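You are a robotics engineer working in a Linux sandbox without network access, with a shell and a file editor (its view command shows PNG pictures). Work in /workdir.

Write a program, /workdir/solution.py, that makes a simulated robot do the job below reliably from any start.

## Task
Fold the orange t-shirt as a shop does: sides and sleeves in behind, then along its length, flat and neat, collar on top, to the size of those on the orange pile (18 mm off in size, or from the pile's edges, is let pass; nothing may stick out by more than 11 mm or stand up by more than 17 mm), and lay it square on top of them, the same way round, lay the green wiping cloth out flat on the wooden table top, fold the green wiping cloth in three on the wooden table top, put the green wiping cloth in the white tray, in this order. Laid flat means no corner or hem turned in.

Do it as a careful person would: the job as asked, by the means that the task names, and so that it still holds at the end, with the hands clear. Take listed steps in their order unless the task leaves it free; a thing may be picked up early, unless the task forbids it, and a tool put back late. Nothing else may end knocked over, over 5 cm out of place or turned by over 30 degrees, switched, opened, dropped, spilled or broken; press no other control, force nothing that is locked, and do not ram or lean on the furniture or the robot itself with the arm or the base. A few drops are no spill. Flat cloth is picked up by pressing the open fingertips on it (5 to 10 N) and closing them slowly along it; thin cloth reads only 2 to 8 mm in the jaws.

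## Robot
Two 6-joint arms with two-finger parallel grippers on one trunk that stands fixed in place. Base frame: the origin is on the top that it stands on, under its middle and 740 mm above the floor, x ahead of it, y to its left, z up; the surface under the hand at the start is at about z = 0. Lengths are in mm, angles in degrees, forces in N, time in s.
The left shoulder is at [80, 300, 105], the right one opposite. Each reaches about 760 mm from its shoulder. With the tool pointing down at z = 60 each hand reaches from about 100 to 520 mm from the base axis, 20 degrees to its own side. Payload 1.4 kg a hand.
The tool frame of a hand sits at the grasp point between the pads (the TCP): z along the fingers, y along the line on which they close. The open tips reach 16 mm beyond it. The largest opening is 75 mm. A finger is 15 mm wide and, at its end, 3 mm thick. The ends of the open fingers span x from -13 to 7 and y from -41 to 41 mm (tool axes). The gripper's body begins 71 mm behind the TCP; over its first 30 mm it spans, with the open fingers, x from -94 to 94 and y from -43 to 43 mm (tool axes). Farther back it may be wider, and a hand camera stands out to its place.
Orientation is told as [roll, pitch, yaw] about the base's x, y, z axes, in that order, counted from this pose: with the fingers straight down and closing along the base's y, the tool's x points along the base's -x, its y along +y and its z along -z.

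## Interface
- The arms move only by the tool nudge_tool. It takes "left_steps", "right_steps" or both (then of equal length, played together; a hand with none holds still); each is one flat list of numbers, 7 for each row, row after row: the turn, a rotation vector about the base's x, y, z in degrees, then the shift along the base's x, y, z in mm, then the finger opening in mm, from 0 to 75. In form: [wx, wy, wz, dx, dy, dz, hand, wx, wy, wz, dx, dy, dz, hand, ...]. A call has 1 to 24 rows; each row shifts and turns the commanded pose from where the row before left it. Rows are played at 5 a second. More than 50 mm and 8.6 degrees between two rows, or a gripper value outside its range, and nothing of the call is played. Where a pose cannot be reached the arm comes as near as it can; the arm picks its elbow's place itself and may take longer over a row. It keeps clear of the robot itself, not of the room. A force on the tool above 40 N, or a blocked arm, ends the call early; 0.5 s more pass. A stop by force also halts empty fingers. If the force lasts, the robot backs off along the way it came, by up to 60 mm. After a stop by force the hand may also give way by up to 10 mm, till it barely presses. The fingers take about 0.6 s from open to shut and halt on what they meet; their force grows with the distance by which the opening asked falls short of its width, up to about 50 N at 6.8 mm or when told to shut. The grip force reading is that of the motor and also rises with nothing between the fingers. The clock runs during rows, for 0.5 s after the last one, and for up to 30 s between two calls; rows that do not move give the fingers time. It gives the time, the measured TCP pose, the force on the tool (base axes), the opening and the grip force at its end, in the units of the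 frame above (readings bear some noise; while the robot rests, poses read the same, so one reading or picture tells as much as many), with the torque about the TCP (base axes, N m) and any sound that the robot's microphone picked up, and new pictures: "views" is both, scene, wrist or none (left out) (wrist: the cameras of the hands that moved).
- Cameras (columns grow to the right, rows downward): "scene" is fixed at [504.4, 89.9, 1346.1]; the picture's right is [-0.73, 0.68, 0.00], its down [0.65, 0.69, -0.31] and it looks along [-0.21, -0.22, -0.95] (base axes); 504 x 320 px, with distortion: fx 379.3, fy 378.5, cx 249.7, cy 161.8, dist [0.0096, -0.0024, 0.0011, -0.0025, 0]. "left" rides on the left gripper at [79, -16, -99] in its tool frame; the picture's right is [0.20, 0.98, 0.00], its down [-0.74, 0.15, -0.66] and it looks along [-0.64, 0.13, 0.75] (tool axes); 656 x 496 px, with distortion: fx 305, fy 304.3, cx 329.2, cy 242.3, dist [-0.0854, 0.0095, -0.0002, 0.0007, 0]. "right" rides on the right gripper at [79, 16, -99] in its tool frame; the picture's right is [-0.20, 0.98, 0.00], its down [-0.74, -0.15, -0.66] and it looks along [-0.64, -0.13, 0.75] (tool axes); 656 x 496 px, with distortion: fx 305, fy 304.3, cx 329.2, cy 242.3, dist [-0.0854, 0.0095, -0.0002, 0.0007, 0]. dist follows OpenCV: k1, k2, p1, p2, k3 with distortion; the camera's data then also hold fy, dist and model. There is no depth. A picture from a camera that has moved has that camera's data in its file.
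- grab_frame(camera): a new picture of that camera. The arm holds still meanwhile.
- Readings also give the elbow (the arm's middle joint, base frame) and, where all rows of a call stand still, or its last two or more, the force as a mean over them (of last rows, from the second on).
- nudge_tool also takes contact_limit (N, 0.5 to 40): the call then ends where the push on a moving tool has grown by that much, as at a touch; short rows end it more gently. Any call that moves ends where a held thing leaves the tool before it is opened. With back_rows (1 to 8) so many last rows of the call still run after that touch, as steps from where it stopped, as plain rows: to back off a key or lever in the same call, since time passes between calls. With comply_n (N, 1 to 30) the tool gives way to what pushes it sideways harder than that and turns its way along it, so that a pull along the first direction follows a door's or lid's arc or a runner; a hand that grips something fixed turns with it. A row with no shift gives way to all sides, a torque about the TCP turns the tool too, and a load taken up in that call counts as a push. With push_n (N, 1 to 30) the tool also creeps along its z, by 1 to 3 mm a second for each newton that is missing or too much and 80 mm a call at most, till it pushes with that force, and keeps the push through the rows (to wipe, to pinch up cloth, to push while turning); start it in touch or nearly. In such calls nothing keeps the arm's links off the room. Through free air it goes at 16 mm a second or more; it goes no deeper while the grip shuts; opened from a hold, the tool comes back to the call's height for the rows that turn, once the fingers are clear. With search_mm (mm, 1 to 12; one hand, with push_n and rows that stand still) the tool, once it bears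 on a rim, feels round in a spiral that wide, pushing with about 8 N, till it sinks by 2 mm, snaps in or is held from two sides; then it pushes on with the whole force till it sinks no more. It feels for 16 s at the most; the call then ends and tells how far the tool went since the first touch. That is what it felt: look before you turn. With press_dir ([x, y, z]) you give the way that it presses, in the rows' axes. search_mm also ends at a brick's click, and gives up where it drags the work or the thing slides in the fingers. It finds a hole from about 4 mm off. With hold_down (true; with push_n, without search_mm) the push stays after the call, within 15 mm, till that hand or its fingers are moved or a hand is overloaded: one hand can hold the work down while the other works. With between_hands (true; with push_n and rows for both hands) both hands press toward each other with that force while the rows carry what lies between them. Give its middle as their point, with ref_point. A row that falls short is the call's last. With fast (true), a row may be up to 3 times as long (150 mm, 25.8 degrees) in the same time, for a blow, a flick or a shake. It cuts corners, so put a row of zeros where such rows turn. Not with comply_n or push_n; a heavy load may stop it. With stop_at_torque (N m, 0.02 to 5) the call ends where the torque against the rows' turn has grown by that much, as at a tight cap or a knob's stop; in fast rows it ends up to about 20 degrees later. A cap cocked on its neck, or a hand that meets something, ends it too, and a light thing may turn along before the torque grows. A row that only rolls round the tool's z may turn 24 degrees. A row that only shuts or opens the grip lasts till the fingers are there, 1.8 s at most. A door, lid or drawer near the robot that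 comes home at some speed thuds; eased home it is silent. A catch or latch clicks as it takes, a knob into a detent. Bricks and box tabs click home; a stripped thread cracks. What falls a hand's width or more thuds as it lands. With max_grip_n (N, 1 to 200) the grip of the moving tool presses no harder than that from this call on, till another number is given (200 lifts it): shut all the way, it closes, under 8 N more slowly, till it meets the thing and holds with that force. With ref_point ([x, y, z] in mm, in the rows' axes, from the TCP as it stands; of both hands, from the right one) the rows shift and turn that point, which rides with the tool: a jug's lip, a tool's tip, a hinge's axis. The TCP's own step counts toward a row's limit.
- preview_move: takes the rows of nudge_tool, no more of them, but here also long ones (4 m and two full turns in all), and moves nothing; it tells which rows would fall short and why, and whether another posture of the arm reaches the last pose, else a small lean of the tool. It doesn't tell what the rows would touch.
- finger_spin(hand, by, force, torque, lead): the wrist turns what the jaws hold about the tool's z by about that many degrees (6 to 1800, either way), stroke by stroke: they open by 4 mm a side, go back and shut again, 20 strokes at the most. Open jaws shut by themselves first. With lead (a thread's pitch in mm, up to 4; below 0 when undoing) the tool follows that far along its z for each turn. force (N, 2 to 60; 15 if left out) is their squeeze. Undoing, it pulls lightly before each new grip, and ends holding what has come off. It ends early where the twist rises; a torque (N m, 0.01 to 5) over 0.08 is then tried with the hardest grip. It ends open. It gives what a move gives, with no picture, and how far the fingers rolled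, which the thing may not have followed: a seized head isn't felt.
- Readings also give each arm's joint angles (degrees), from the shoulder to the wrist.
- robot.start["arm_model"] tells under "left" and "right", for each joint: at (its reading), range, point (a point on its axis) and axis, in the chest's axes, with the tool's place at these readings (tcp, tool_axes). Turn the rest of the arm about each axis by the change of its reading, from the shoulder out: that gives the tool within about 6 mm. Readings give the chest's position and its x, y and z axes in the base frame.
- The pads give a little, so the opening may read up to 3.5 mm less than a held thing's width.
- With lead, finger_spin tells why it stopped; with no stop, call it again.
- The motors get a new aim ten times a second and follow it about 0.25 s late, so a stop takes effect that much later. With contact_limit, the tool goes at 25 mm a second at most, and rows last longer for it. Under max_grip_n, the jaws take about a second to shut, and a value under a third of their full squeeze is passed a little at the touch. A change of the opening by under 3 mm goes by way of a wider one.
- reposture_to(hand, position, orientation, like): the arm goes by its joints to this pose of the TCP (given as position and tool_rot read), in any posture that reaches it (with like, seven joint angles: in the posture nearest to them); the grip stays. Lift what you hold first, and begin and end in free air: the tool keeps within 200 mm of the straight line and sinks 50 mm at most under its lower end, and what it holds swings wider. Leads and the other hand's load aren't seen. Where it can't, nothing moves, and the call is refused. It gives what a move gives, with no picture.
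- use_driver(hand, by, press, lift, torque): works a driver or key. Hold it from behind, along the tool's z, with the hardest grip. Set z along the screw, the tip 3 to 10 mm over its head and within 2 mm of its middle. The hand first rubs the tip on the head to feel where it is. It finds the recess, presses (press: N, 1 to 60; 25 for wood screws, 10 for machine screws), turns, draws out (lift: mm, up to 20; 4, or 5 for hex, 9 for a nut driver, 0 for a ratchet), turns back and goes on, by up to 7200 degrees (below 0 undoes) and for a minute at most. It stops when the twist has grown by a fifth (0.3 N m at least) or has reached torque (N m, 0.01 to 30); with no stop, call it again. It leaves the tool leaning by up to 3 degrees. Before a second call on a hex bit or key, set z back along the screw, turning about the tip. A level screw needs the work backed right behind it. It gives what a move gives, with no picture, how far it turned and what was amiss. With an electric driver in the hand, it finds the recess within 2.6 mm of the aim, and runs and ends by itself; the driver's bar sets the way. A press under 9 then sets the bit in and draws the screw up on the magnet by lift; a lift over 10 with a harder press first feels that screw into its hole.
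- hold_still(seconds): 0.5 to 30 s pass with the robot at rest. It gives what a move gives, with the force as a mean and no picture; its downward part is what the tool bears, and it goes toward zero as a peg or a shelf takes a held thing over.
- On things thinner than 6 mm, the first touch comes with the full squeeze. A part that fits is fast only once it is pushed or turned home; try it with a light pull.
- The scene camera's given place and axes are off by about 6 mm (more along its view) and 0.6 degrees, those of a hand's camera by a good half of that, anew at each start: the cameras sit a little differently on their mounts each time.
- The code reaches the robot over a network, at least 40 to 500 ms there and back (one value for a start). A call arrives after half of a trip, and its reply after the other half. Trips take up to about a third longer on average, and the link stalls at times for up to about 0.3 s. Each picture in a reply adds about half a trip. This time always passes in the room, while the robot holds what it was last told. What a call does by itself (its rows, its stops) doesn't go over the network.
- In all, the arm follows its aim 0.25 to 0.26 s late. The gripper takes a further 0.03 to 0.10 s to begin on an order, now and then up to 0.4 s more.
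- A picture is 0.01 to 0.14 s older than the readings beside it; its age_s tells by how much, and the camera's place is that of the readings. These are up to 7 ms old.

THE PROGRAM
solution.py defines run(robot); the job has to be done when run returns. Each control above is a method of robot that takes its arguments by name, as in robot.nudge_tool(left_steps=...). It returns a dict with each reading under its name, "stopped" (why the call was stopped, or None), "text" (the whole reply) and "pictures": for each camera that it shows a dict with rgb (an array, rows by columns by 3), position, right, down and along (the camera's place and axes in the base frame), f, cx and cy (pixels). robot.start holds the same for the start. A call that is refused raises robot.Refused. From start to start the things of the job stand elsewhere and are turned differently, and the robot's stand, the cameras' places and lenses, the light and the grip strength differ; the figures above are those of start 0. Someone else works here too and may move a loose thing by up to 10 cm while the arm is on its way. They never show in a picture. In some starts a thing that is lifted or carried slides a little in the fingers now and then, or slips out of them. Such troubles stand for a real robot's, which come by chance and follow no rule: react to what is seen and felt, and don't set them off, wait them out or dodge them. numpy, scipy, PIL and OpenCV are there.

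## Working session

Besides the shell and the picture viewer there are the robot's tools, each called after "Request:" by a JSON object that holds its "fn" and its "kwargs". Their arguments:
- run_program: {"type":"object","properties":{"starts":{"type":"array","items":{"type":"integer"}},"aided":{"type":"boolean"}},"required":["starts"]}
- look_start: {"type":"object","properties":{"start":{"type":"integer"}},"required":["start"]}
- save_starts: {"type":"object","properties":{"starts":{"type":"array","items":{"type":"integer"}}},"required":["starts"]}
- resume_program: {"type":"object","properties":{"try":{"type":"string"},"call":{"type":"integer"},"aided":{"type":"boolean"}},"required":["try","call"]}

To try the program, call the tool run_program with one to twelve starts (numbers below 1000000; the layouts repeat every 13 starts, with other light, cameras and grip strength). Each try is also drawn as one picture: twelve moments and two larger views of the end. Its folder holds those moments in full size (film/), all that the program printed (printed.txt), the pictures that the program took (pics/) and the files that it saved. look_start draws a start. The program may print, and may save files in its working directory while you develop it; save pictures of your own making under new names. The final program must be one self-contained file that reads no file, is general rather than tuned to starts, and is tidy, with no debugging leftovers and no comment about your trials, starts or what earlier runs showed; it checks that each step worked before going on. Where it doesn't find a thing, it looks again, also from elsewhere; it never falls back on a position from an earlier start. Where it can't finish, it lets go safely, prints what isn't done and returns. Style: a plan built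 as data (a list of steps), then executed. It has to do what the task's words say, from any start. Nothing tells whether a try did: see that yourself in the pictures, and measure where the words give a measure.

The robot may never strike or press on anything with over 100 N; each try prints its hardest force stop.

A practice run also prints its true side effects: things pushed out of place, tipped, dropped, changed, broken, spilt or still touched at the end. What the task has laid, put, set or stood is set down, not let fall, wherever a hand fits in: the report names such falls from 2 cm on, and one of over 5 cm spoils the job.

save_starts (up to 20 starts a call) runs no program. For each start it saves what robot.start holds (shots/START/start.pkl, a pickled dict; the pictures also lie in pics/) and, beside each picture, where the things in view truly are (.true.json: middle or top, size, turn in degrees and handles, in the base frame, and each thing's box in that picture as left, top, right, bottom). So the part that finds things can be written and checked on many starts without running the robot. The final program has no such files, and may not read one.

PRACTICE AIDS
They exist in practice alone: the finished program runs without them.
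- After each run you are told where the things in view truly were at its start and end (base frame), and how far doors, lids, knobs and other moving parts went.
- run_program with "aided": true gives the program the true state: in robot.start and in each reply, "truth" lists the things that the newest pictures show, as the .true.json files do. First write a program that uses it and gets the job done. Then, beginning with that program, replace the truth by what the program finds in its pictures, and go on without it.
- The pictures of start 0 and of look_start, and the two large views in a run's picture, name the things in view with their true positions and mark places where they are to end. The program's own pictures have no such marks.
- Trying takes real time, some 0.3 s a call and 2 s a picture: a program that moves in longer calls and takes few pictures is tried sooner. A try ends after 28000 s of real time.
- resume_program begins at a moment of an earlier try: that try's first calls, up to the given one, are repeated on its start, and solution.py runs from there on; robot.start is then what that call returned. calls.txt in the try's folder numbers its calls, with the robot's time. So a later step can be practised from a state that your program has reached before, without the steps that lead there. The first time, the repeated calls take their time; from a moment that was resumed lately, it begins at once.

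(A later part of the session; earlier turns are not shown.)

```bash
cd /workdir; cat src/f_shirt.py; cat src/h_plan.py
```

```text
# --------------------------------------------------------------- the shirt

PILE_OUTLINE = ((122, 88), (100, 96), (50, 103), (-10, 107), (-75, 108), (-102, 98), (-120, 84))
PILE_TOP, PACKET_THICKNESS = 41.0, 24.0
STRIP_Z, PACKET_Z = 7.0, 10.0
HALF_WIDTH = 97.0
CUFF = Touch(outside=12, thickness=3, scoop=10)
SHOULDER = Touch(outside=10, thickness=6, scoop=15, force=5)
PACKET = Touch(outside=12, thickness=14, scoop=28, lead=2, least=4.2)


class Job:
    """What is known so far about the things on the table."""

    def __init__(self):
        self.pile = Block("orange", PILE_OUTLINE, 6.0, 33.0)
        self.shirt_at = self.axis = self.green_at = self.tray = None
        self.stacked, self.failed_lays, self.lays = False, 0, []


def find_shirt(rig, job, level):
    """The shirt's patch on the table map; the pile is found along with it."""
    pile = job.pile

    def shirt_in(picture):
        eye = picture.position
        above = eye[:2] + (TABLE.points().reshape(-1, 2) - eye[:2]) * (eye[2] - pile.level) / (eye[2] - level)
        clear = pile.pose is None or pile.distance(above, eye, pile.pose).reshape(TABLE.shape) > 5
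        found = picture.patches("orange", level, 100000 if job.shirt_at is None else 30000, clear)
        near = [patch for patch in found if job.shirt_at is None or np.linalg.norm(patch.centre - job.shirt_at) < 200]
        return near[0] if near else None

    def pile_in(picture):
        inside = picture.mapped(picture.score["orange"] > 0, pile.level) & (shirt.field > 12)
        before = pile.pose
        if pile.search(inside, picture.mapped(picture.wood, pile.level) & ~inside, np.arange(-42, 43, 3)) < 0.25:
            pile.pose = before
            return None
        align(pile, [Sighting(picture, "orange")])
        return pile

    shirt = seek(rig, shirt_in, "the shirt")
    job.shirt_at = shirt.centre
    rig.obstacles[seek(rig, pile_in, "the pile")] = PILE_TOP
    return shirt


def find_axis(rig, job, sign):
    """The shirt, and its axis: from its symmetry while it is spread, later from its folded left edge if that has moved."""
    shirt = find_shirt(rig, job, CLOTH_Z)
    axis, misfit = shirt_frame(shirt) if sign > 0 else (job.axis, 0)
    if sign < 0:
        top = axis.local(shirt.outline)[:, 0].min()
        offset, slope = fit_line([(u, side_of(shirt, axis, top + u, 1) - HALF_WIDTH - 4) for u in np.linspace(70, 440, 12)])
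        if max(abs(top), abs(offset), abs(offset + 480 * slope)) > 22:
            axis = Frame(axis.place(top, offset), axis.heading + math.degrees(slope))
    if job.axis is None or misfit < 3.5 and (sign < 0 or cuff_of(shirt, axis, sign)):
        job.axis = axis
    return shirt, job.axis


def side_is_in(rig, job, sign):
    shirt, axis = find_axis(rig, job, sign)
    log("side", sign, axis.origin, round(axis.heading, 1), profile(shirt, axis))  #dev
    return (axis.local(shirt.outline)[:, 1] * sign).max() < HALF_WIDTH + 26


def fold_edge(rig, line, sign):
    """Offset and slope of a side fold's edge from its line, outward; None if the arm hides too much of it."""
    picture = rig.look("scene")
    local = line.local(picture.on_level(picture.edge_pixels("orange"), STRIP_Z)) * [1, sign]
    local = local[(local[:, 0] > 60) & (local[:, 0] < 470) & (np.abs(local[:, 1] - 8) < 38)]
    if len(local) < 18 or np.ptp(local[:, 0]) < 160:
        return None
    offset, slope = fit_line(local)
    return offset + 2, slope


def fold_side(rig, job, sign, drop):
    """Takes a sleeve by its cuff, or else what sticks out most, and lays it over in a low arc, which draws the side along."""
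    (shirt, axis), side, short = find_axis(rig, job, sign), "right", 18.0
    cuff, normal = cuff_of(shirt, axis, sign), axis.heading + 90 * sign
    edge = np.mean(cuff, axis=0) if cuff else shirt.outermost(normal)
    if cuff:
        normal = heading_of(cuff[1] - cuff[0]) + 90 * sign
    grip = Grip(edge, normal, 28, wrap(normal + 90, 180), CUFF)
    pinch(rig, shirt, {side: grip})

    line = Frame(axis.place(0, sign * HALF_WIDTH), axis.heading)
    u, v = line.local(grip.jaws)
    start, z = grip.pose.tip[:2], grip.pose.tip[2]
    end, inward = rig.offsets.to_arm(side, line.place(u, -sign * max(sign * v - short, 20))), -sign * line.axes[1]
    heading = wrap(2 * line.heading - grip.heading)

    def pose(xy, height, share=1.0):
        tool = tool_axes(grip.heading + wrap(heading - grip.heading) * share, 0, sign * 25 * min(1, 1.5 * share))
        return rig.tilted(side, xy, z + height, tool, 0)

    carry(rig, {side: [pose(start + (end - start) * ease(t), 10 + (drop - 3) * t + 0.38 * abs(v) * math.sin(math.pi * t), ease(t))
                       for t in np.linspace(0.1, 1, 10)]})
    for gain in (0.8, 1.0):
        edge = fold_edge(rig, line, sign)
        log("fold edge", edge)  #dev
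        if edge is None:
            end = end + inward * short * (gain < 1)
            break
        offset, slope = edge
        end = end + inward * np.clip(2 * gain * (offset + slope * u), -4, 45) - line.axes[0] * np.clip(1.6 * slope * abs(v), -20, 20)
        carry(rig, {side: [pose(end, drop + 7 * (gain < 1))]}, speed=80)
    rig.move({side: [pose(end, drop)]}, speed=80)
    let_go(rig, {side: heading - 90 * sign}, 20, 55)


def find_strip(rig, job):
    """The shirt with both sides in, its length and its width. The job's axis then runs from its collar to its hem."""
    strip = find_shirt(rig, job, STRIP_Z)
    frame, length, width = box_frame(strip, job.axis.heading)
    check(length > 420 and width < 2 * HALF_WIDTH + 45, "the shirt does not lie in a strip")
    job.axis = Frame(frame.place(-length / 2, 0), frame.heading)
    return strip, length, width


def strip_reach(rig, axis, length, width):
    """How near a strip's shoulder lies to the right arm, and how far its hem from the left one."""
    return (np.linalg.norm(axis.place(42, -width / 2 + 10) - rig.arms["right"].base[:2]),
            np.linalg.norm(axis.place(length - 45, width / 2 - 10) - rig.arms["left"].base[:2]))


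def strip_in_reach(rig, job):
    strip, length, width = find_strip(rig, job)
    near, far = strip_reach(rig, job.axis, length, width)
    log("strip", job.axis.origin, round(job.axis.heading, 1), round(length), round(width), "near", round(near), "far", round(far), profile(strip, job.axis))  #dev
    return near > 187 and far < 690


def swing_strip(rig, job):
    """Slides the hem end of the strip to the left, as far as the pile lets it, till both hands reach both of its ends."""
    _, length, width = find_strip(rig, job)
    pivot, pile = job.axis.place(0.15 * length, 0), job.pile
    for heading in np.arange(0, 24.0):
        goal = Frame(pivot - 0.15 * length * along(heading), heading)
        while strip_reach(rig, goal, length, width)[0] < 208:
            goal = Frame(goal.place(3, 0), heading)
        edge = np.array([goal.place(u, width / 2) for u in np.linspace(0, length, 12)])
        if pile.distance(edge, at_height(pile.pose, 1000), pile.pose).min() < 45 or strip_reach(rig, goal, length, width)[1] < 645:
            break
    start, end = (frame.place(0.75 * length, width / 2 - 25) for frame in (job.axis, goal))
    heading, way = rig.arms["right"].outward((start + end) / 2), end - start + 11 * unit(end - start)
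    slide(rig, "right", [(start + way * t, heading + (goal.heading - job.axis.heading) * t) for t in np.linspace(0, 1, 6)], 120)
    job.shirt_at = goal.place(length / 2, 0)


def hem_ahead(rig, side, frame, u, v):
    """How far beyond u a hand's camera sees the hem, by that hand's own readings; None if it does not see it."""
    sighting = sight(rig, side, "orange")
    local = (frame.local(sighting.cast(STRIP_Z)[0] - sighting.shift) - [u, v]) * [1, HANDED[side]]
    near = local[(np.abs(local[:, 0]) < 38) & (local[:, 1] > -70) & (local[:, 1] < 8), 0]
    return float(np.median(near)) if len(near) >= 25 else None


def fold_length(rig, job, spin=75.0, bite=20, beyond=-2.0, back=30, wider=4.0, release=(30, 30)):
    """Both hands take the shoulders and lay them on the hem."""
    strip, length, _ = find_strip(rig, job)
    frame = job.axis
    grips = {side: CornerGrip(strip, frame, 0, side, back, bite, SHOULDER._replace(lead=2.0 * (side == "left"))) for side in SIDES}
    for grip in grips.values():
        grip.view, grip.within = np.zeros(2), 260.0
    pinch(rig, strip, grips)
    local = {side: frame.local(grip.jaws) for side, grip in grips.items()}
    middle = (side_of(strip, frame, length - 40, 1) - side_of(strip, frame, length - 40, -1)) / 2
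    log("jaws", local, middle)  #dev
    hems = {side: rig.offsets.to_arm(side, frame.place(length, middle / 2 + local[side][1] + sign * wider)) for side, sign in HANDED.items()}

    def pose(side, t, lower=0.0):
        start, end = grips[side].pose.tip, hems[side] + (beyond - local[side][0]) * frame.axes[0]
        z = start[2] + 10 + 16 * t + 80 * max(math.sin(math.pi * t), 0) ** 0.7 - lower
        lean = 30 * min(1, 4 * t) * (1 if side == "right" else min(1, 2.5 * (1 - t) * (not lower)))
        tool = held_tool(side, frame.heading, HANDED[side] * spin * min(1, 2 * t), lean)
        return rig.tilted(side, start[:2] + (end - start[:2]) * ease(t), z, tool, 0)

    carry(rig, {side: [pose(side, t) for t in np.linspace(0, 0.74, 11)[1:]] + [pose(side, 0.83, 22)] * 2 for side in SIDES}, speed=190)
    seen = {side: hem_ahead(rig, side, frame, *frame.local(hems[side])) for side in SIDES}
    log("hem", seen)  #dev
    known = [gap for gap in seen.values() if gap is not None] or [0.0]
    for side, gap in seen.items():
        hems[side] += (np.mean(known) if gap is None else (2 * gap + np.mean(known)) / 3) * frame.axes[0]
    carry(rig, {side: [pose(side, 0.95, 4), pose(side, 1)] for side in SIDES}, speed=120)
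    settle(rig, {side: pose(side, 1) for side in SIDES}, frame.heading)
    let_go(rig, {"left": frame.heading, "right": frame.heading - 45}, *release)
    [wrist(rig, s, "landed") for s in SIDES]  #dev
    job.shirt_at = frame.place(0.75 * length, 0)


def find_packet(rig, job):
    """The shirt folded in half, its middle with the heading from fold to collar, its length and its width."""
    packet = find_shirt(rig, job, PACKET_Z).hull()
    frame, length, width = box_frame(packet, job.axis.heading)
    log("packet", frame.origin, round(frame.heading, 1), round(length), round(width), round(packet.area / length / width, 2))  #dev
    check(abs(length - job.pile.length) < 45 and abs(width - job.pile.width) < 40, "the shirt is not folded to the pile's size")
    return packet, frame, length, width


def is_halved(rig, job):
    return bool(find_packet(rig, job))


def is_turned(rig, job):
    return abs(wrap(find_packet(rig, job)[1].heading - 190)) < 28


def turn_round(rig, job, inside=28, final=384.0):
    """Presses on the packet's fold and tows it through a half circle, so that its collar end comes to face the robot."""
    (_, frame, length, _), radius = find_packet(rig, job), 170.0
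    first = 180 + wrap(frame.heading - 90) + 90
    axle, goal = frame.place(inside + radius - length / 2, 0), np.array([378.0, min(-205.0, job.pile.pose[1] - 340)])
    course = heading_of(goal - axle) % 360
    if first > 240 or np.linalg.norm(goal - axle) < 60:
        course = first
    stations = [(axle, a) for a in np.linspace(first, course, 3)]
    stations += [(axle + (goal - axle) * t, course) for t in np.linspace(0.2, 1, 5)]
    stations += [(goal, a) for a in np.linspace(course, final, 14)[1:]]
    try:
        slide(rig, "right", [(centre + radius * along(a), a - 268) for centre, a in stations], 200)
    finally:
        hand = rig.read("right")
        job.axis = Frame(hand.tip[:2], heading_of(hand.tool[:, 1]) - 10)
        job.shirt_at = job.axis.place(90, 0)


def stack(rig, job, skews=(20, -45), back=40, depth=28, drag=26, drop=14, tension=6, release=(30, 25), pats=0, touch=PACKET):
    """Both hands lift the packet by its shoulders and hem, and draw it out on the pile."""
    packet, frame, length, width = find_packet(rig, job)
    frame = Frame(frame.origin, frame.heading + 180)
    berth = Berth(job.pile, PILE_TOP, PILE_TOP + PACKET_THICKNESS / 2, (-14, 0))
    berth.survey(rig, -81, (100, -75))
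    grips = {side: CornerGrip(packet, frame, -length / 2, side, back, depth / math.cos(math.radians(skew)), touch, skew)
             for side, skew in zip(SIDES, skews)}
    pinch(rig, packet, grips, False)
    tools = {side: turn(UP, -frame.heading) @ grip.pose.tool for side, grip in grips.items()}
    hand_over(rig, grips, frame, length, berth, drag, drop, tools, tension)
    let_go(rig, {side: grip.normal - frame.heading + job.pile.frame.heading for side, grip in grips.items()}, *release)
    job.stacked, rig.obstacles[job.pile] = True, PILE_TOP + 40
    rig.park({"right": -40})
    snap(rig, "stacked")  #dev
    if pats:
        inspect_pile(rig, job)  #dev
        rig.obstacles[job.pile] = PILE_TOP + 20
        rig.park({"right": -40})
        for spots in ([(u, v) for v in (84, -84) for u in (-90, -45, 0)], [(u, v) for v in (-80, 80) for u in (50, 100)], [(104, v) for v in (40, 0, -40)]):
            pat(rig, "left", [berth.pose(rig, "left", u, v, 8, tool_axes(0)).shifted(0, 18) for u, v in spots], pats)
            snap(rig, "patted")  #dev
        rig.obstacles[job.pile] = PILE_TOP + 40
    inspect_pile(rig, job)  #dev


def is_stacked(rig, job):
    """Whether the shirt was laid on the pile, and nothing orange lies beside that."""
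    if not job.stacked:
        return False
    pile = Block("orange", PILE_OUTLINE, 6.0, PILE_TOP + 0.7 * PACKET_THICKNESS)

    def spread(picture):
        found = [patch for patch in picture.patches("orange", pile.level, 3000) if np.linalg.norm(patch.centre - job.pile.pose[:2]) < 600]
        return max((pile.distance(patch.outline, picture.position, job.pile.pose).max() for patch in found), default=None)

    beyond = seek(rig, spread, "the pile")
    log("beyond the pile", round(beyond))  #dev
    return beyond < 40


# ---------------------------------------------------------------- the plan

class Step(NamedTuple):
    """What is to be reached, how, how to see that it is, and, if the next step can undo it, how to see that it still is."""

    aim: str
    act: Callable
    done: Callable
    tries: int = 3
    kept: Callable = None


PLAN = [
    Step("fold the shirt's left side in", partial(fold_side, sign=1, drop=15), partial(side_is_in, sign=1)),
    Step("fold the shirt's right side in", partial(fold_side, sign=-1, drop=22), partial(side_is_in, sign=-1)),
    Step("bring the shirt within reach of both hands", swing_strip, strip_in_reach, 4, strip_in_reach),
    Step("fold the shirt along its length", fold_length, is_halved),
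    Step("turn the shirt the same way round as the pile", turn_round, is_turned),
    Step("lay the shirt on the pile", stack, is_stacked),
    Step("lay the green cloth out flat", lay_flat, lies_flat, 20, lies_spread),
    Step("fold the green cloth in three", fold_in_three, lies_folded, 5, lies_folded),
    Step("bring the green cloth within reach of both hands", draw_near, folded_in_reach, 6, folded_in_reach),
    Step("put the green cloth in the tray", into_tray, is_in_tray, 5),
]


def holds(test, rig, job):
    try:
        return test(rig, job)
    except Setback as trouble:
        log("not done:", trouble)  #dev
        return False


def execute(plan, rig, job):
    """Works through the steps, going back to one that has come undone. Gives those that are not done."""
    index, tries = 0, [0] * len(plan)
    while index < len(plan):
        step = plan[index]
        if holds(step.done, rig, job):
            index += 1
        elif index and plan[index - 1].kept and not holds(plan[index - 1].kept, rig, job):
            index -= 1
        elif tries[index] == step.tries:
            break
        else:
            tries[index] += 1
            log("STEP", step.aim, "call", rig.robot.n, "t", rig.reply["clock"])  #dev
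            try:
                step.act(rig, job)
            except (Setback, rig.robot.Refused) as trouble:
                print(f"Setback in the step '{step.aim}': {trouble}")
                log("SETBACK", trouble)  #dev
                put_down(rig)
    return plan[index:]


def run(robot):
    rig = Rig(robot)
    left_over = execute(PLAN, rig, Job())
    put_down(rig)
    rig.park()
    print("Not done: " + "; ".join(step.aim for step in left_over) if left_over else "All steps are done.")
```

```bash
cd /workdir; cat src/c_rig.py; cat src/e15.py; cat src/dev.py
```

```text
# ------------------------------------------------------------------ motion

HULL = np.array([(x, y, z) for x in (-94, -44, 6) for y in (-48, 0, 48) for z in (-71, -101)]
                + [(x, y, z) for x in (60, 96) for y in (-36, 0, 36) for z in (-82, -120)], float)
WALL_Y = 425.0


class Pose:
    def __init__(self, tip, tool, opening=None):
        self.tip, self.tool, self.opening = np.array(tip, float), np.array(tool, float), opening

    @property
    def tcp(self):
        return self.tip - self.tool @ TIP

    @property
    def hull(self):
        """Points on the gripper's body and camera."""
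        return self.tcp + HULL @ self.tool.T

    def shifted(self, by, opening=None):
        return Pose(self.tip + by, self.tool, self.opening if opening is None else opening)

    def toward(self, other, share):
        spin = Rotation.from_rotvec(turn_between(self.tool, other.tool) * share, degrees=True).as_matrix()
        return Pose(self.tip + (other.tip - self.tip) * share, spin @ self.tool,
                    self.opening + (other.opening - self.opening) * share)


class Offsets:
    """How far the scene camera's map lies from each hand's readings, learnt from the hand cameras.

    A Gaussian process: both hands share the scene camera's error, and each adds its own.
    """

    MIDDLE = np.array([400.0, -200.0])

    def __init__(self):
        self.samples = []

    def add(self, side, xy, shift):
        self.samples.append((side, np.array(xy), np.array(shift)))

    def covariance(self, side_a, a, side_b, b):
        linear = 0.018 ** 2 * ((a - self.MIDDLE) @ (b - self.MIDDLE))
        own = 5 ** 2 + linear + 3 ** 2 * math.exp(-np.sum((a - b) ** 2) / (2 * 150 ** 2))
        return 12 ** 2 + linear + (side_a == side_b) * own

    def at(self, side, xy):
        """The shift from reading to map there, and how unsure it is."""
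        if not self.samples:
            return np.zeros(2), 18.0
        xy = np.array(xy[:2], float)
        known = np.array([[self.covariance(*a[:2], *b[:2]) for b in self.samples] for a in self.samples])
        link = np.array([self.covariance(side, xy, *a[:2]) for a in self.samples])
        weights = np.linalg.solve(known + 9 * np.eye(len(link)), link)
        doubt = max(self.covariance(side, xy, side, xy) - weights @ link, 0)
        return weights @ np.array([a[2] for a in self.samples]), math.sqrt(doubt + 25)

    def to_arm(self, side, xy):
        return np.array(xy[:2]) - self.at(side, xy)[0]


PARKED = {"left": 0.0, "right": -85.0}
PARKED_AHEAD = {"left": 0.0, "right": 35.0}
PARKED_RIGHT = {"left": -70.0, "right": -85.0}
LOOKOUTS = (("left", (400, 200)), ("right", (420, -230)), ("right", (230, -540)))


class Rig:
    """Both arms: keeps the commanded poses and turns paths into rows."""

    def __init__(self, robot):
        self.robot, self.reply = robot, dict(robot.start)
        self.arms = {side: Arm(side, robot.start) for side in SIDES}
        self.aim = {side: self.read(side) for side in SIDES}
        self.adrift = set()
        self.offsets = Offsets()
        self.obstacles = {}
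        self.scene = None
        self.mounts = {side: [] for side in SIDES}
        for side in SIDES:
            self.calibrate(side, Picture(robot.start["pictures"][side]))

    def read(self, side):
        tool = Rotation.from_euler("xyz", self.reply[side + "_tool_rot"], degrees=True).as_matrix() @ FINGERS_DOWN
        tip = np.array(self.reply[side + "_position"]) + tool @ TIP
        return Pose(tip, tool, float(np.clip(self.reply[side + "_grip_width"], 0, 75)))

    def feasible(self, side, pose):
        """The nearest pose that the arm reaches; by the wall, the wrist leans away from it."""
        for lean in range(0, 41, 4):
            near = Pose(*self.arms[side].nearest(pose.tip, turn([1, 0, 0], lean) @ pose.tool), pose.opening)
            if near.tip[1] < 250 or max(self.skeleton(side, near)[:, 1].max() + 30, near.hull[:, 1].max()) < WALL_Y:
                break
        return near

    def rows_along(self, paths, speed, grip_speed):
        """One pose a row for each hand; the hands pass their waypoints together."""
        def between(starts, goals, shift, spin, opening):
            count = max(max(np.linalg.norm(goal.tcp - starts[side].tcp) / shift, abs(goal.opening - starts[side].opening) / opening,
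                            np.linalg.norm(turn_between(starts[side].tool, goal.tool)) / spin, 1) for side, goal in goals.items())
            count = math.ceil(count - 1e-6)
            return [{side: starts[side].toward(goal, (n + 1) / count) for side, goal in goals.items()} for n in range(count)]

        last = {side: self.aim[side] for side in paths}
        rows = [last]
        for k in range(max(map(len, paths.values()))):
            goals = {side: path[min(k, len(path) - 1)] for side, path in paths.items()}
            goals = {side: Pose(goal.tip, goal.tool, last[side].opening if goal.opening is None else goal.opening)
                     for side, goal in goals.items()}
            for row in between(last, goals, min(speed / 5, 120), np.clip(speed / 25, 8, 20), grip_speed / 5):
                reached = {side: self.feasible(side, pose) for side, pose in row.items()}
                rows += between(rows[-1], reached, 145, 25, 80)
            last = goals
        return {side: [row[side] for row in rows[1:]] for side in paths}

    def move(self, paths, speed=200.0, grip_speed=150.0, **options):
        """Plays the waypoints of one hand or both. Tells why it stopped early, else None."""
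        rows, self.scene = self.rows_along(paths, speed, grip_speed), None
        count = len(next(iter(rows.values())))
        for first in range(0, count, 24):
            steps = {}
            for side in rows:
                poses = [self.aim[side]] + rows[side][first:first + 24]
                steps[side + "_steps"] = [[*turn_between(a.tool, b.tool), *(b.tcp - a.tcp), min(max(b.opening, 0), 75)]
                                          for a, b in zip(poses, poses[1:])]
                self.aim[side] = poses[-1]
            table = np.vstack(list(steps.values()))
            extra = dict(options)
            if np.linalg.norm(table[:, :3], axis=1).max() > 8.5 or np.linalg.norm(table[:, 3:6], axis=1).max() > 49.5:
                extra["fast"] = True
            self.reply = self.robot.nudge_tool(**{k: [float(v) for row in t for v in row] for k, t in steps.items()}, **extra)
            short = [line for line in self.reply["text"].splitlines() if "out of reach" in line]
            if self.reply["stopped"] or short:
                for side in rows:
                    here = self.read(side)
                    self.aim[side] = Pose(here.tip, here.tool, self.aim[side].opening)
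                self.adrift |= set(rows)
                return self.reply["stopped"] or short[0]
        return None

    def pose(self, side, xy, z, heading=None, opening=None, lean=0.0, roll=0.0):
        """A pose with the fingers as steep as the arm allows, but leaning by at least `lean`."""
        arm, tip = self.arms[side], at_height(xy, z)
        heading = arm.outward(tip) if heading is None else heading
        return Pose(tip, tool_axes(heading, arm.easy_lean(tip, heading, roll, lean), roll), opening)

    def headroom(self, side, pose):
        """How far the gripper's body and camera are above the table and the obstacles, which are blocks with their heights."""
        hull = pose.hull
        xy, floor = hull[:, :2] + self.offsets.at(side, pose.tip)[0], np.zeros(len(hull))
        for block, top in self.obstacles.items():
            gap = (np.abs(block.frame.local(xy)) - [block.length / 2, block.width / 2]).max(axis=1)
            floor = np.maximum(floor, top - 2.5 * np.maximum(gap - 6, 0))
        return (hull[:, 2] - floor).min()

    def tilted(self, side, xy, z, tool, opening=None):
        """A pose with the given axes, tilted as far as its reach demands and raised as far as obstacles do."""
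        tip = at_height(xy, z)
        for share in (0.7, 1.0):
            pose = Pose(tip, self.arms[side].eased(tip, tool), opening)
            tip = tip + share * max(18 - self.headroom(side, pose), 0) * UP
        return Pose(tip, pose.tool, opening)

    def contact(self, side, xy):
        """What the tip's height reads when it touches the table; the arm sags as it stretches."""
        return 2 + 6 * (np.linalg.norm(np.asarray(xy)[:2] - self.arms[side].base[:2]) / 600) ** 2

    def droop(self, pose):
        """How a leaning hand hangs in the play of its joints, unseen by the readings: a turn in the tool's axes."""
        pull = np.cross(pose.tool[:, 2], -UP)
        return pose.tool.T @ unit(pull) * 3.5 * math.tanh(np.linalg.norm(pull) / 0.25)

    def pressing(self, side, pose, newtons, sideways=(0, 0)):
        return Pose(*self.arms[side].pushing(pose.tip, pose.tool, at_height(sideways, -newtons)), pose.opening)

    def by_joints(self, side, start, goal, count):
        """Waypoints from one pose to another, straight in the joints, which keeps them within reach."""
        arm = self.arms[side]
        q0, q1 = arm.solve(start.tip, start.tool)[0], arm.solve(goal.tip, goal.tool)[0]
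        return [Pose(*arm.frames(q0 + (q1 - q0) * (k + 1) / count)[2:], goal.opening) for k in range(count)]

    def travel(self, goals, **options):
        """Free moves from poses above the work to others."""
        count = 1
        for side, goal in goals.items():
            arm, start = self.arms[side], self.aim[side]
            swing = np.abs(arm.solve(goal.tip, goal.tool)[0] - arm.solve(start.tip, start.tool)[0]).max()
            count = max(count, math.ceil(np.linalg.norm(goal.tip - start.tip) / 80), math.ceil(swing / 16))
        paths = {side: self.by_joints(side, self.aim[side], goal, count) for side, goal in goals.items()}
        return self.move(paths, speed=600, grip_speed=400, **options)

    def park(self, headings=PARKED):
        """Draws the arms back from the table's middle, out of the scene camera's way."""
        goals = {side: self.pose(side, self.arms[side].base[:2] + 200 * along(heading), 200) for side, heading in headings.items()}
        goals = {side: goal for side, goal in goals.items() if np.linalg.norm(goal.tip - self.aim[side].tip) > 1}
        if goals:
            self.travel(goals)
        for side in self.adrift & set(goals):
            goal = goals[side]
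            joints = np.insert(self.arms[side].solve(goal.tip, goal.tool)[0], 2, 0.0)
            angles = Rotation.from_matrix(goal.tool @ FINGERS_DOWN).as_euler("xyz", degrees=True)
            self.reply = self.robot.reposture_to(hand=side, position=goal.tcp.tolist(), orientation=angles.tolist(),
                                                 like=joints.tolist())
            self.aim[side] = Pose(goal.tip, goal.tool, self.aim[side].opening)
            self.adrift.discard(side)

    def skeleton(self, side, pose):
        """Points along an arm's middle line, and across its gripper's body and camera."""
        arm = self.arms[side]
        joints, axes, _, _ = arm.frames(arm.solve(pose.tip, pose.tool)[0])
        motor = joints[4] - 45 * axes[4] * arm.mirror[1, 1]
        chain = [*joints[1:5], motor, joints[4], pose.tip - 70 * pose.tool[:, 2]]
        chain += [pose.tcp + pose.tool @ corner for corner in ((55, 0, -100), (-22, 0, -95))]
        return np.vstack([np.linspace(a, b, 6) for a, b in zip(chain, chain[1:])])

    def calibrate(self, side, picture):
        """Corrects a hand camera's place by what its pictures so far show of the open fingers."""
        hand, errors = self.read(side), self.mounts[side]
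        error = picture.mount_error(hand) if hand.opening > 20 and len(errors) < 9 else None
        if error is not None:
            errors.append(error)
        if errors:
            picture.position = picture.position + hand.tool @ np.median(errors, axis=0)

    def look(self, name):
        """A camera's picture; that of the scene is kept till an arm moves."""
        if name == "scene" and self.scene:
            return self.scene
        picture = Picture(self.robot.grab_frame(camera=name)["pictures"][name])
        if name in SIDES:
            self.calibrate(name, picture)
            picture.hide_gripper(self.read(name))
        else:
            self.scene = picture
            for side in SIDES:
                picture.hide_arm(self.skeleton(side, self.read(side)))
            report(self, picture)  #dev
        return picture

    def views(self, parking):
        """Pictures of the table: from the scene camera with the arms here and there, then from the hands held high."""
        for headings in [parking] + [other for other in (PARKED, PARKED_AHEAD, PARKED_RIGHT) if other is not parking]:
            self.park(headings)
            yield self.look("scene")
        for side, xy in LOOKOUTS:
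            self.park()
            self.travel({side: self.pose(side, xy, 300, lean=30)})
            yield self.look(side)


def run(robot):
    global SEE
    rig=begin(robot); n=which(robot); job=Job(); BUDGET[0]=2300
    V={0:dict(pats=10),2:dict(pats=20),4:dict(pats=15,depth=32),5:dict(pats=25,back=34),10:dict(pats=15),7:dict(pats=20,touch=PACKET._replace(force=9)),12:dict(pats=10,skews=(30,-40))}
    W={3:{},6:dict(fold_spin=False),9:dict(over=20),1:dict(fold_drop=26),11:dict(over=0)}
    if n in V:
        plan=vary(PLAN,'stack',**V[n]); log('VARIANT',V[n]); plan[5]=plan[5]._replace(act=seeing(plan[5].act),tries=1)
        left=execute(plan[:6],rig,job); log('LEFT',[s.aim for s in left],'wall',round(time.time()-rig.robot.t0)); put_down(rig)
        if left and not job.stacked: return
    else:
        find_shirt(rig,job,3); dump(rig)
    plan=PLAN[6:]; plan[1]=plan[1]._replace(act=seeing(plan[1].act)); plan[3]=plan[3]._replace(act=seeing(plan[3].act))
    greens(rig,job,plan,[W.get(n,{})])


# ---- development helpers
import pickle, time, os
from PIL import Image
class Spy:
    def __init__(self, robot):
        self._r=robot; self.start=robot.start; self.Refused=robot.Refused; self.log=[]; self.rig=None; self.t0=time.time(); self.n=0
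    def __getattr__(self,name):
        f=getattr(self._r,name)
        def g(**kw):
            if PHASE[0]=='green' and time.time()-self.t0>BUDGET[0]: raise TimeUp()
            t=time.time(); r=f(**kw); self.n+=1
            e={k:v for k,v in r.items() if k not in ('pictures',)}
            e['name']=name; e['kw']=kw; e['wall']=time.time()-t; e['n']=self.n
            e['pictures']={c:{k:v for k,v in p.items() if k!='rgb'} for c,p in r.get('pictures',{}).items()}
            if self.rig: e['aim']={s:(p.tip.copy(),p.tool.copy(),p.opening) for s,p in self.rig.aim.items()}
            self.log.append(e); pickle.dump(self.log,open('log.pkl','wb'))
            return r
        return g
LOG=open('log.txt','a')
def log(*a): print(*a,file=LOG,flush=True)
def begin(robot):
    np.set_printoptions(precision=1,suppress=True,linewidth=200)
    spy=Spy(robot); rig=Rig(spy); spy.rig=rig
    if robot.start['clock']>0:
        for s in SIDES:
            if robot.start[s+'_gripper_force']>10: rig.aim[s].opening=0.0
    return rig
def show(rig,tag,sides=SIDES):
    out=f"{rig.robot.n:3d} {tag:8s} t={rig.reply['clock']:.1f}"
    for s in sides:
        m=rig.read(s); a=rig.aim[s]
        out+=f" |{s[0]} {m.tip} err{m.tip-a.tip} rot{turn_between(a.tool,m.tool)} F{np.array(rig.reply[s+'_force'])} w{rig.reply[s+'_grip_width']}"
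    log(out,rig.reply['stopped'] or '',*[l for l in rig.reply['text'].splitlines() if 'out of reach' in l])
def truth(rig,name='orange t-shirt'):
    for t in rig.reply.get('truth',[]):
        if t['name']==name: return t
TOP=Grid((-50,760),(450,-760)[::-1],1.5)
def snap(rig,tag,cam='scene',z=2):
    return rig.look(cam)
def save_top(rig,c,tag,z=2):
    Image.fromarray(TOP.draw(c,c.rgb,z,cv2.INTER_CUBIC)).save(f'top_{rig.robot.n:03d}_{tag}.png')

def which(robot):
    import glob
    p=robot.start['pictures']['scene']['position']
    return int(min(CAMS,key=lambda k:np.linalg.norm(np.array(CAMS[k])-p)))
CAMS={0: [504.4, 89.9, 1346.1], 1: [657.8, 113.0, 1298.2], 2: [538.9, 39.7, 1346.7], 3: [221.1, 33.4, 1367.3], 4: [371.0, 203.2, 1333.9], 5: [231.8, 300.6, 1301.3], 6: [-83.5, 68.6, 1317.0], 7: [182.2, 162.7, 1345.7], 8: [295.8, 113.9, 1351.2], 9: [238.7, -38.4, 1376.9], 10: [242.8, -23.6, 1384.8], 11: [586.4, 89.8, 1326.5], 12: [473.3, -31.8, 1370.1], 13: [461.3, 89.8, 1353.7], 14: [414.0, 115.2, 1352.2], 15: [185.5, 184.8, 1338.6], 16: [258.2, -22.1, 1375.0], 17: [376.7, 205.4, 1329.9], 18: [323.6, 127.8, 1357.2], 19: [261.7, 149.4, 1353.6], 20: [201.1, 102.3, 1362.0], 21: [164.5, 70.5, 1359.2], 22: [216.5, 106.3, 1353.1], 23: [347.6, 185.0, 1341.0], 24: [416.5, 158.6, 1342.9], 25: [482.9, 178.9, 1326.6], 26: [125.7, 239.5, 1317.8], 27: [359.0, 260.8, 1313.8], 28: [257.8, 142.1, 1353.8], 29: [18.8, 227.9, 1297.1], 30: [507.2, 139.2, 1332.9], 31: [293.5, 139.6, 1355.1], 32: [393.2, 206.7, 1331.2], 33: [217.7, 83.1, 1367.0], 34: [246.1, 135.0, 1347.4], 35: [255.8, 132.2, 1347.1], 36: [252.5, 170.5, 1347.2], 37: [257.2, -9.7, 1384.2], 38: [331.2, 185.3, 1342.0], 39: [373.1, 159.1, 1347.9]}

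def wrist(rig,side,tag):
    c=rig.look(side); Image.fromarray(c.rgb).save(f'w_{rig.robot.n:03d}_{tag}.png'); return c
def report(rig,c):
    save_top(rig,c,'s',3)
    for name in (['orange t-shirt'] if PHASE[0]=='shirt' else ['green wiping cloth']):
        T=truth(rig,name)
        if T: log('TRUTH',rig.robot.n,rig.reply['clock'],{k:v for k,v in T.items() if k in('centre','top_z','own_corners','neck','lies_open')})
PHASE=['shirt']; SEE=False; BUDGET=[1e9]
class TimeUp(Exception): pass
def inspect_pile(rig,job):
    F=job.pile.frame; [wrist(rig,s,'freed') for s in SIDES]
    rig.park({'right':-40})
    rig.travel({'left':rig.pose('left',F.place(-60,0),230,None,75,lean=30)}); c=wrist(rig,'left','piletop')
    rig.travel({'left':rig.pose('left',F.place(-170,60),100,None,75,lean=30)})
    rig.travel({'left':Pose(at_height(F.place(-130,30),120),tool_axes(-10,55),75)}); wrist(rig,'left','pilenear')
    rig.travel({'right':rig.pose('right',F.place(-40,-200),120,60,75)})
    rig.travel({'right':rig.tilted('right',F.place(-20,-170),30,tool_axes(70,30),75)}); wrist(rig,'right','pileside')
    rig.travel({'right':rig.pose('right',F.place(-60,-250),120,40,75)})
def inspect_tray(rig,job):
    rig.park({'right':-40}); rig.travel({'left':rig.pose('left',job.tray.frame.place(30,0),170,-10,75,lean=20)}); wrist(rig,'left','tray')
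def profile(P,F,us=(40,100,170,250,330,410,465)):
    return [[int(round(side_of(P,F,u,sg))) for u in us] for sg in (1,-1)]
def clearance(p): return (p.tcp+HULL@p.tool.T)[:,2].min()
def dump(rig):
    s='right'; A=rig.pose(s,(420,-250),3,0,60)
    rig.travel({s:A.shifted(30*UP)}); rig.move({s:[rig.pressing(s,A,6),rig.pressing(s,A.shifted(.1*UP,0),6)]},grip_speed=80)
    rig.travel({s:rig.pose(s,(560,-250),380,None,0)}); rig.travel({s:rig.pose(s,(800,-290),230,None,0)}); rig.move({s:[rig.aim[s].shifted(UP,60)]},grip_speed=200)
    rig.travel({s:rig.pose(s,(500,-300),200,None,60)})
def untray(rig,job):
    s='left'; A=rig.pose(s,rig.offsets.to_arm(s,job.tray.frame.place(20,-40)),8,0,60)
    rig.travel({s:A.shifted(60*UP)}); rig.move({s:[rig.pressing(s,A,6),rig.pressing(s,A.shifted(.1*UP,0),6)]},grip_speed=80)
    rig.travel({s:rig.pose(s,A.tip[:2]+[40,0],330,None,0)}); rig.travel({s:rig.pose(s,(330,-200),300,None,0)}); rig.move({s:[rig.pose(s,(330,-200),40,None,0)]})
    let_go(rig,{s:90}); job.tray=None; job.green_at=MAT.origin
def vary(plan,name,**kw):
    return [s._replace(act=partial(s.act,**kw)) if getattr(s.act,'func',s.act).__name__==name else s for s in plan]
def seeing(act):
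    def f(*a,**k):
        global SEE
        SEE=True
        try: return act(*a,**k)
        finally: SEE=False
    f.__name__=getattr(act,'func',act).__name__; return f
def greens(rig,job,plan,variants=({},)):
    PHASE[0]='green'; base=dict(G)
    try:
        for k in range(20):
            G.update(base); G.update(variants[k%len(variants)]); log('ROUND',k,variants[k%len(variants)])
            left=execute(plan,rig,job); log('LEFT',[s.aim for s in left],'wall',round(time.time()-rig.robot.t0)); put_down(rig)
            if os.path.exists('/tmp/mock/log.txt') and os.getcwd()=='/tmp/mock': break
            job.lays=[]
            if job.tray is not None: untray(rig,job)
    except TimeUp: log('TIMEUP')
```

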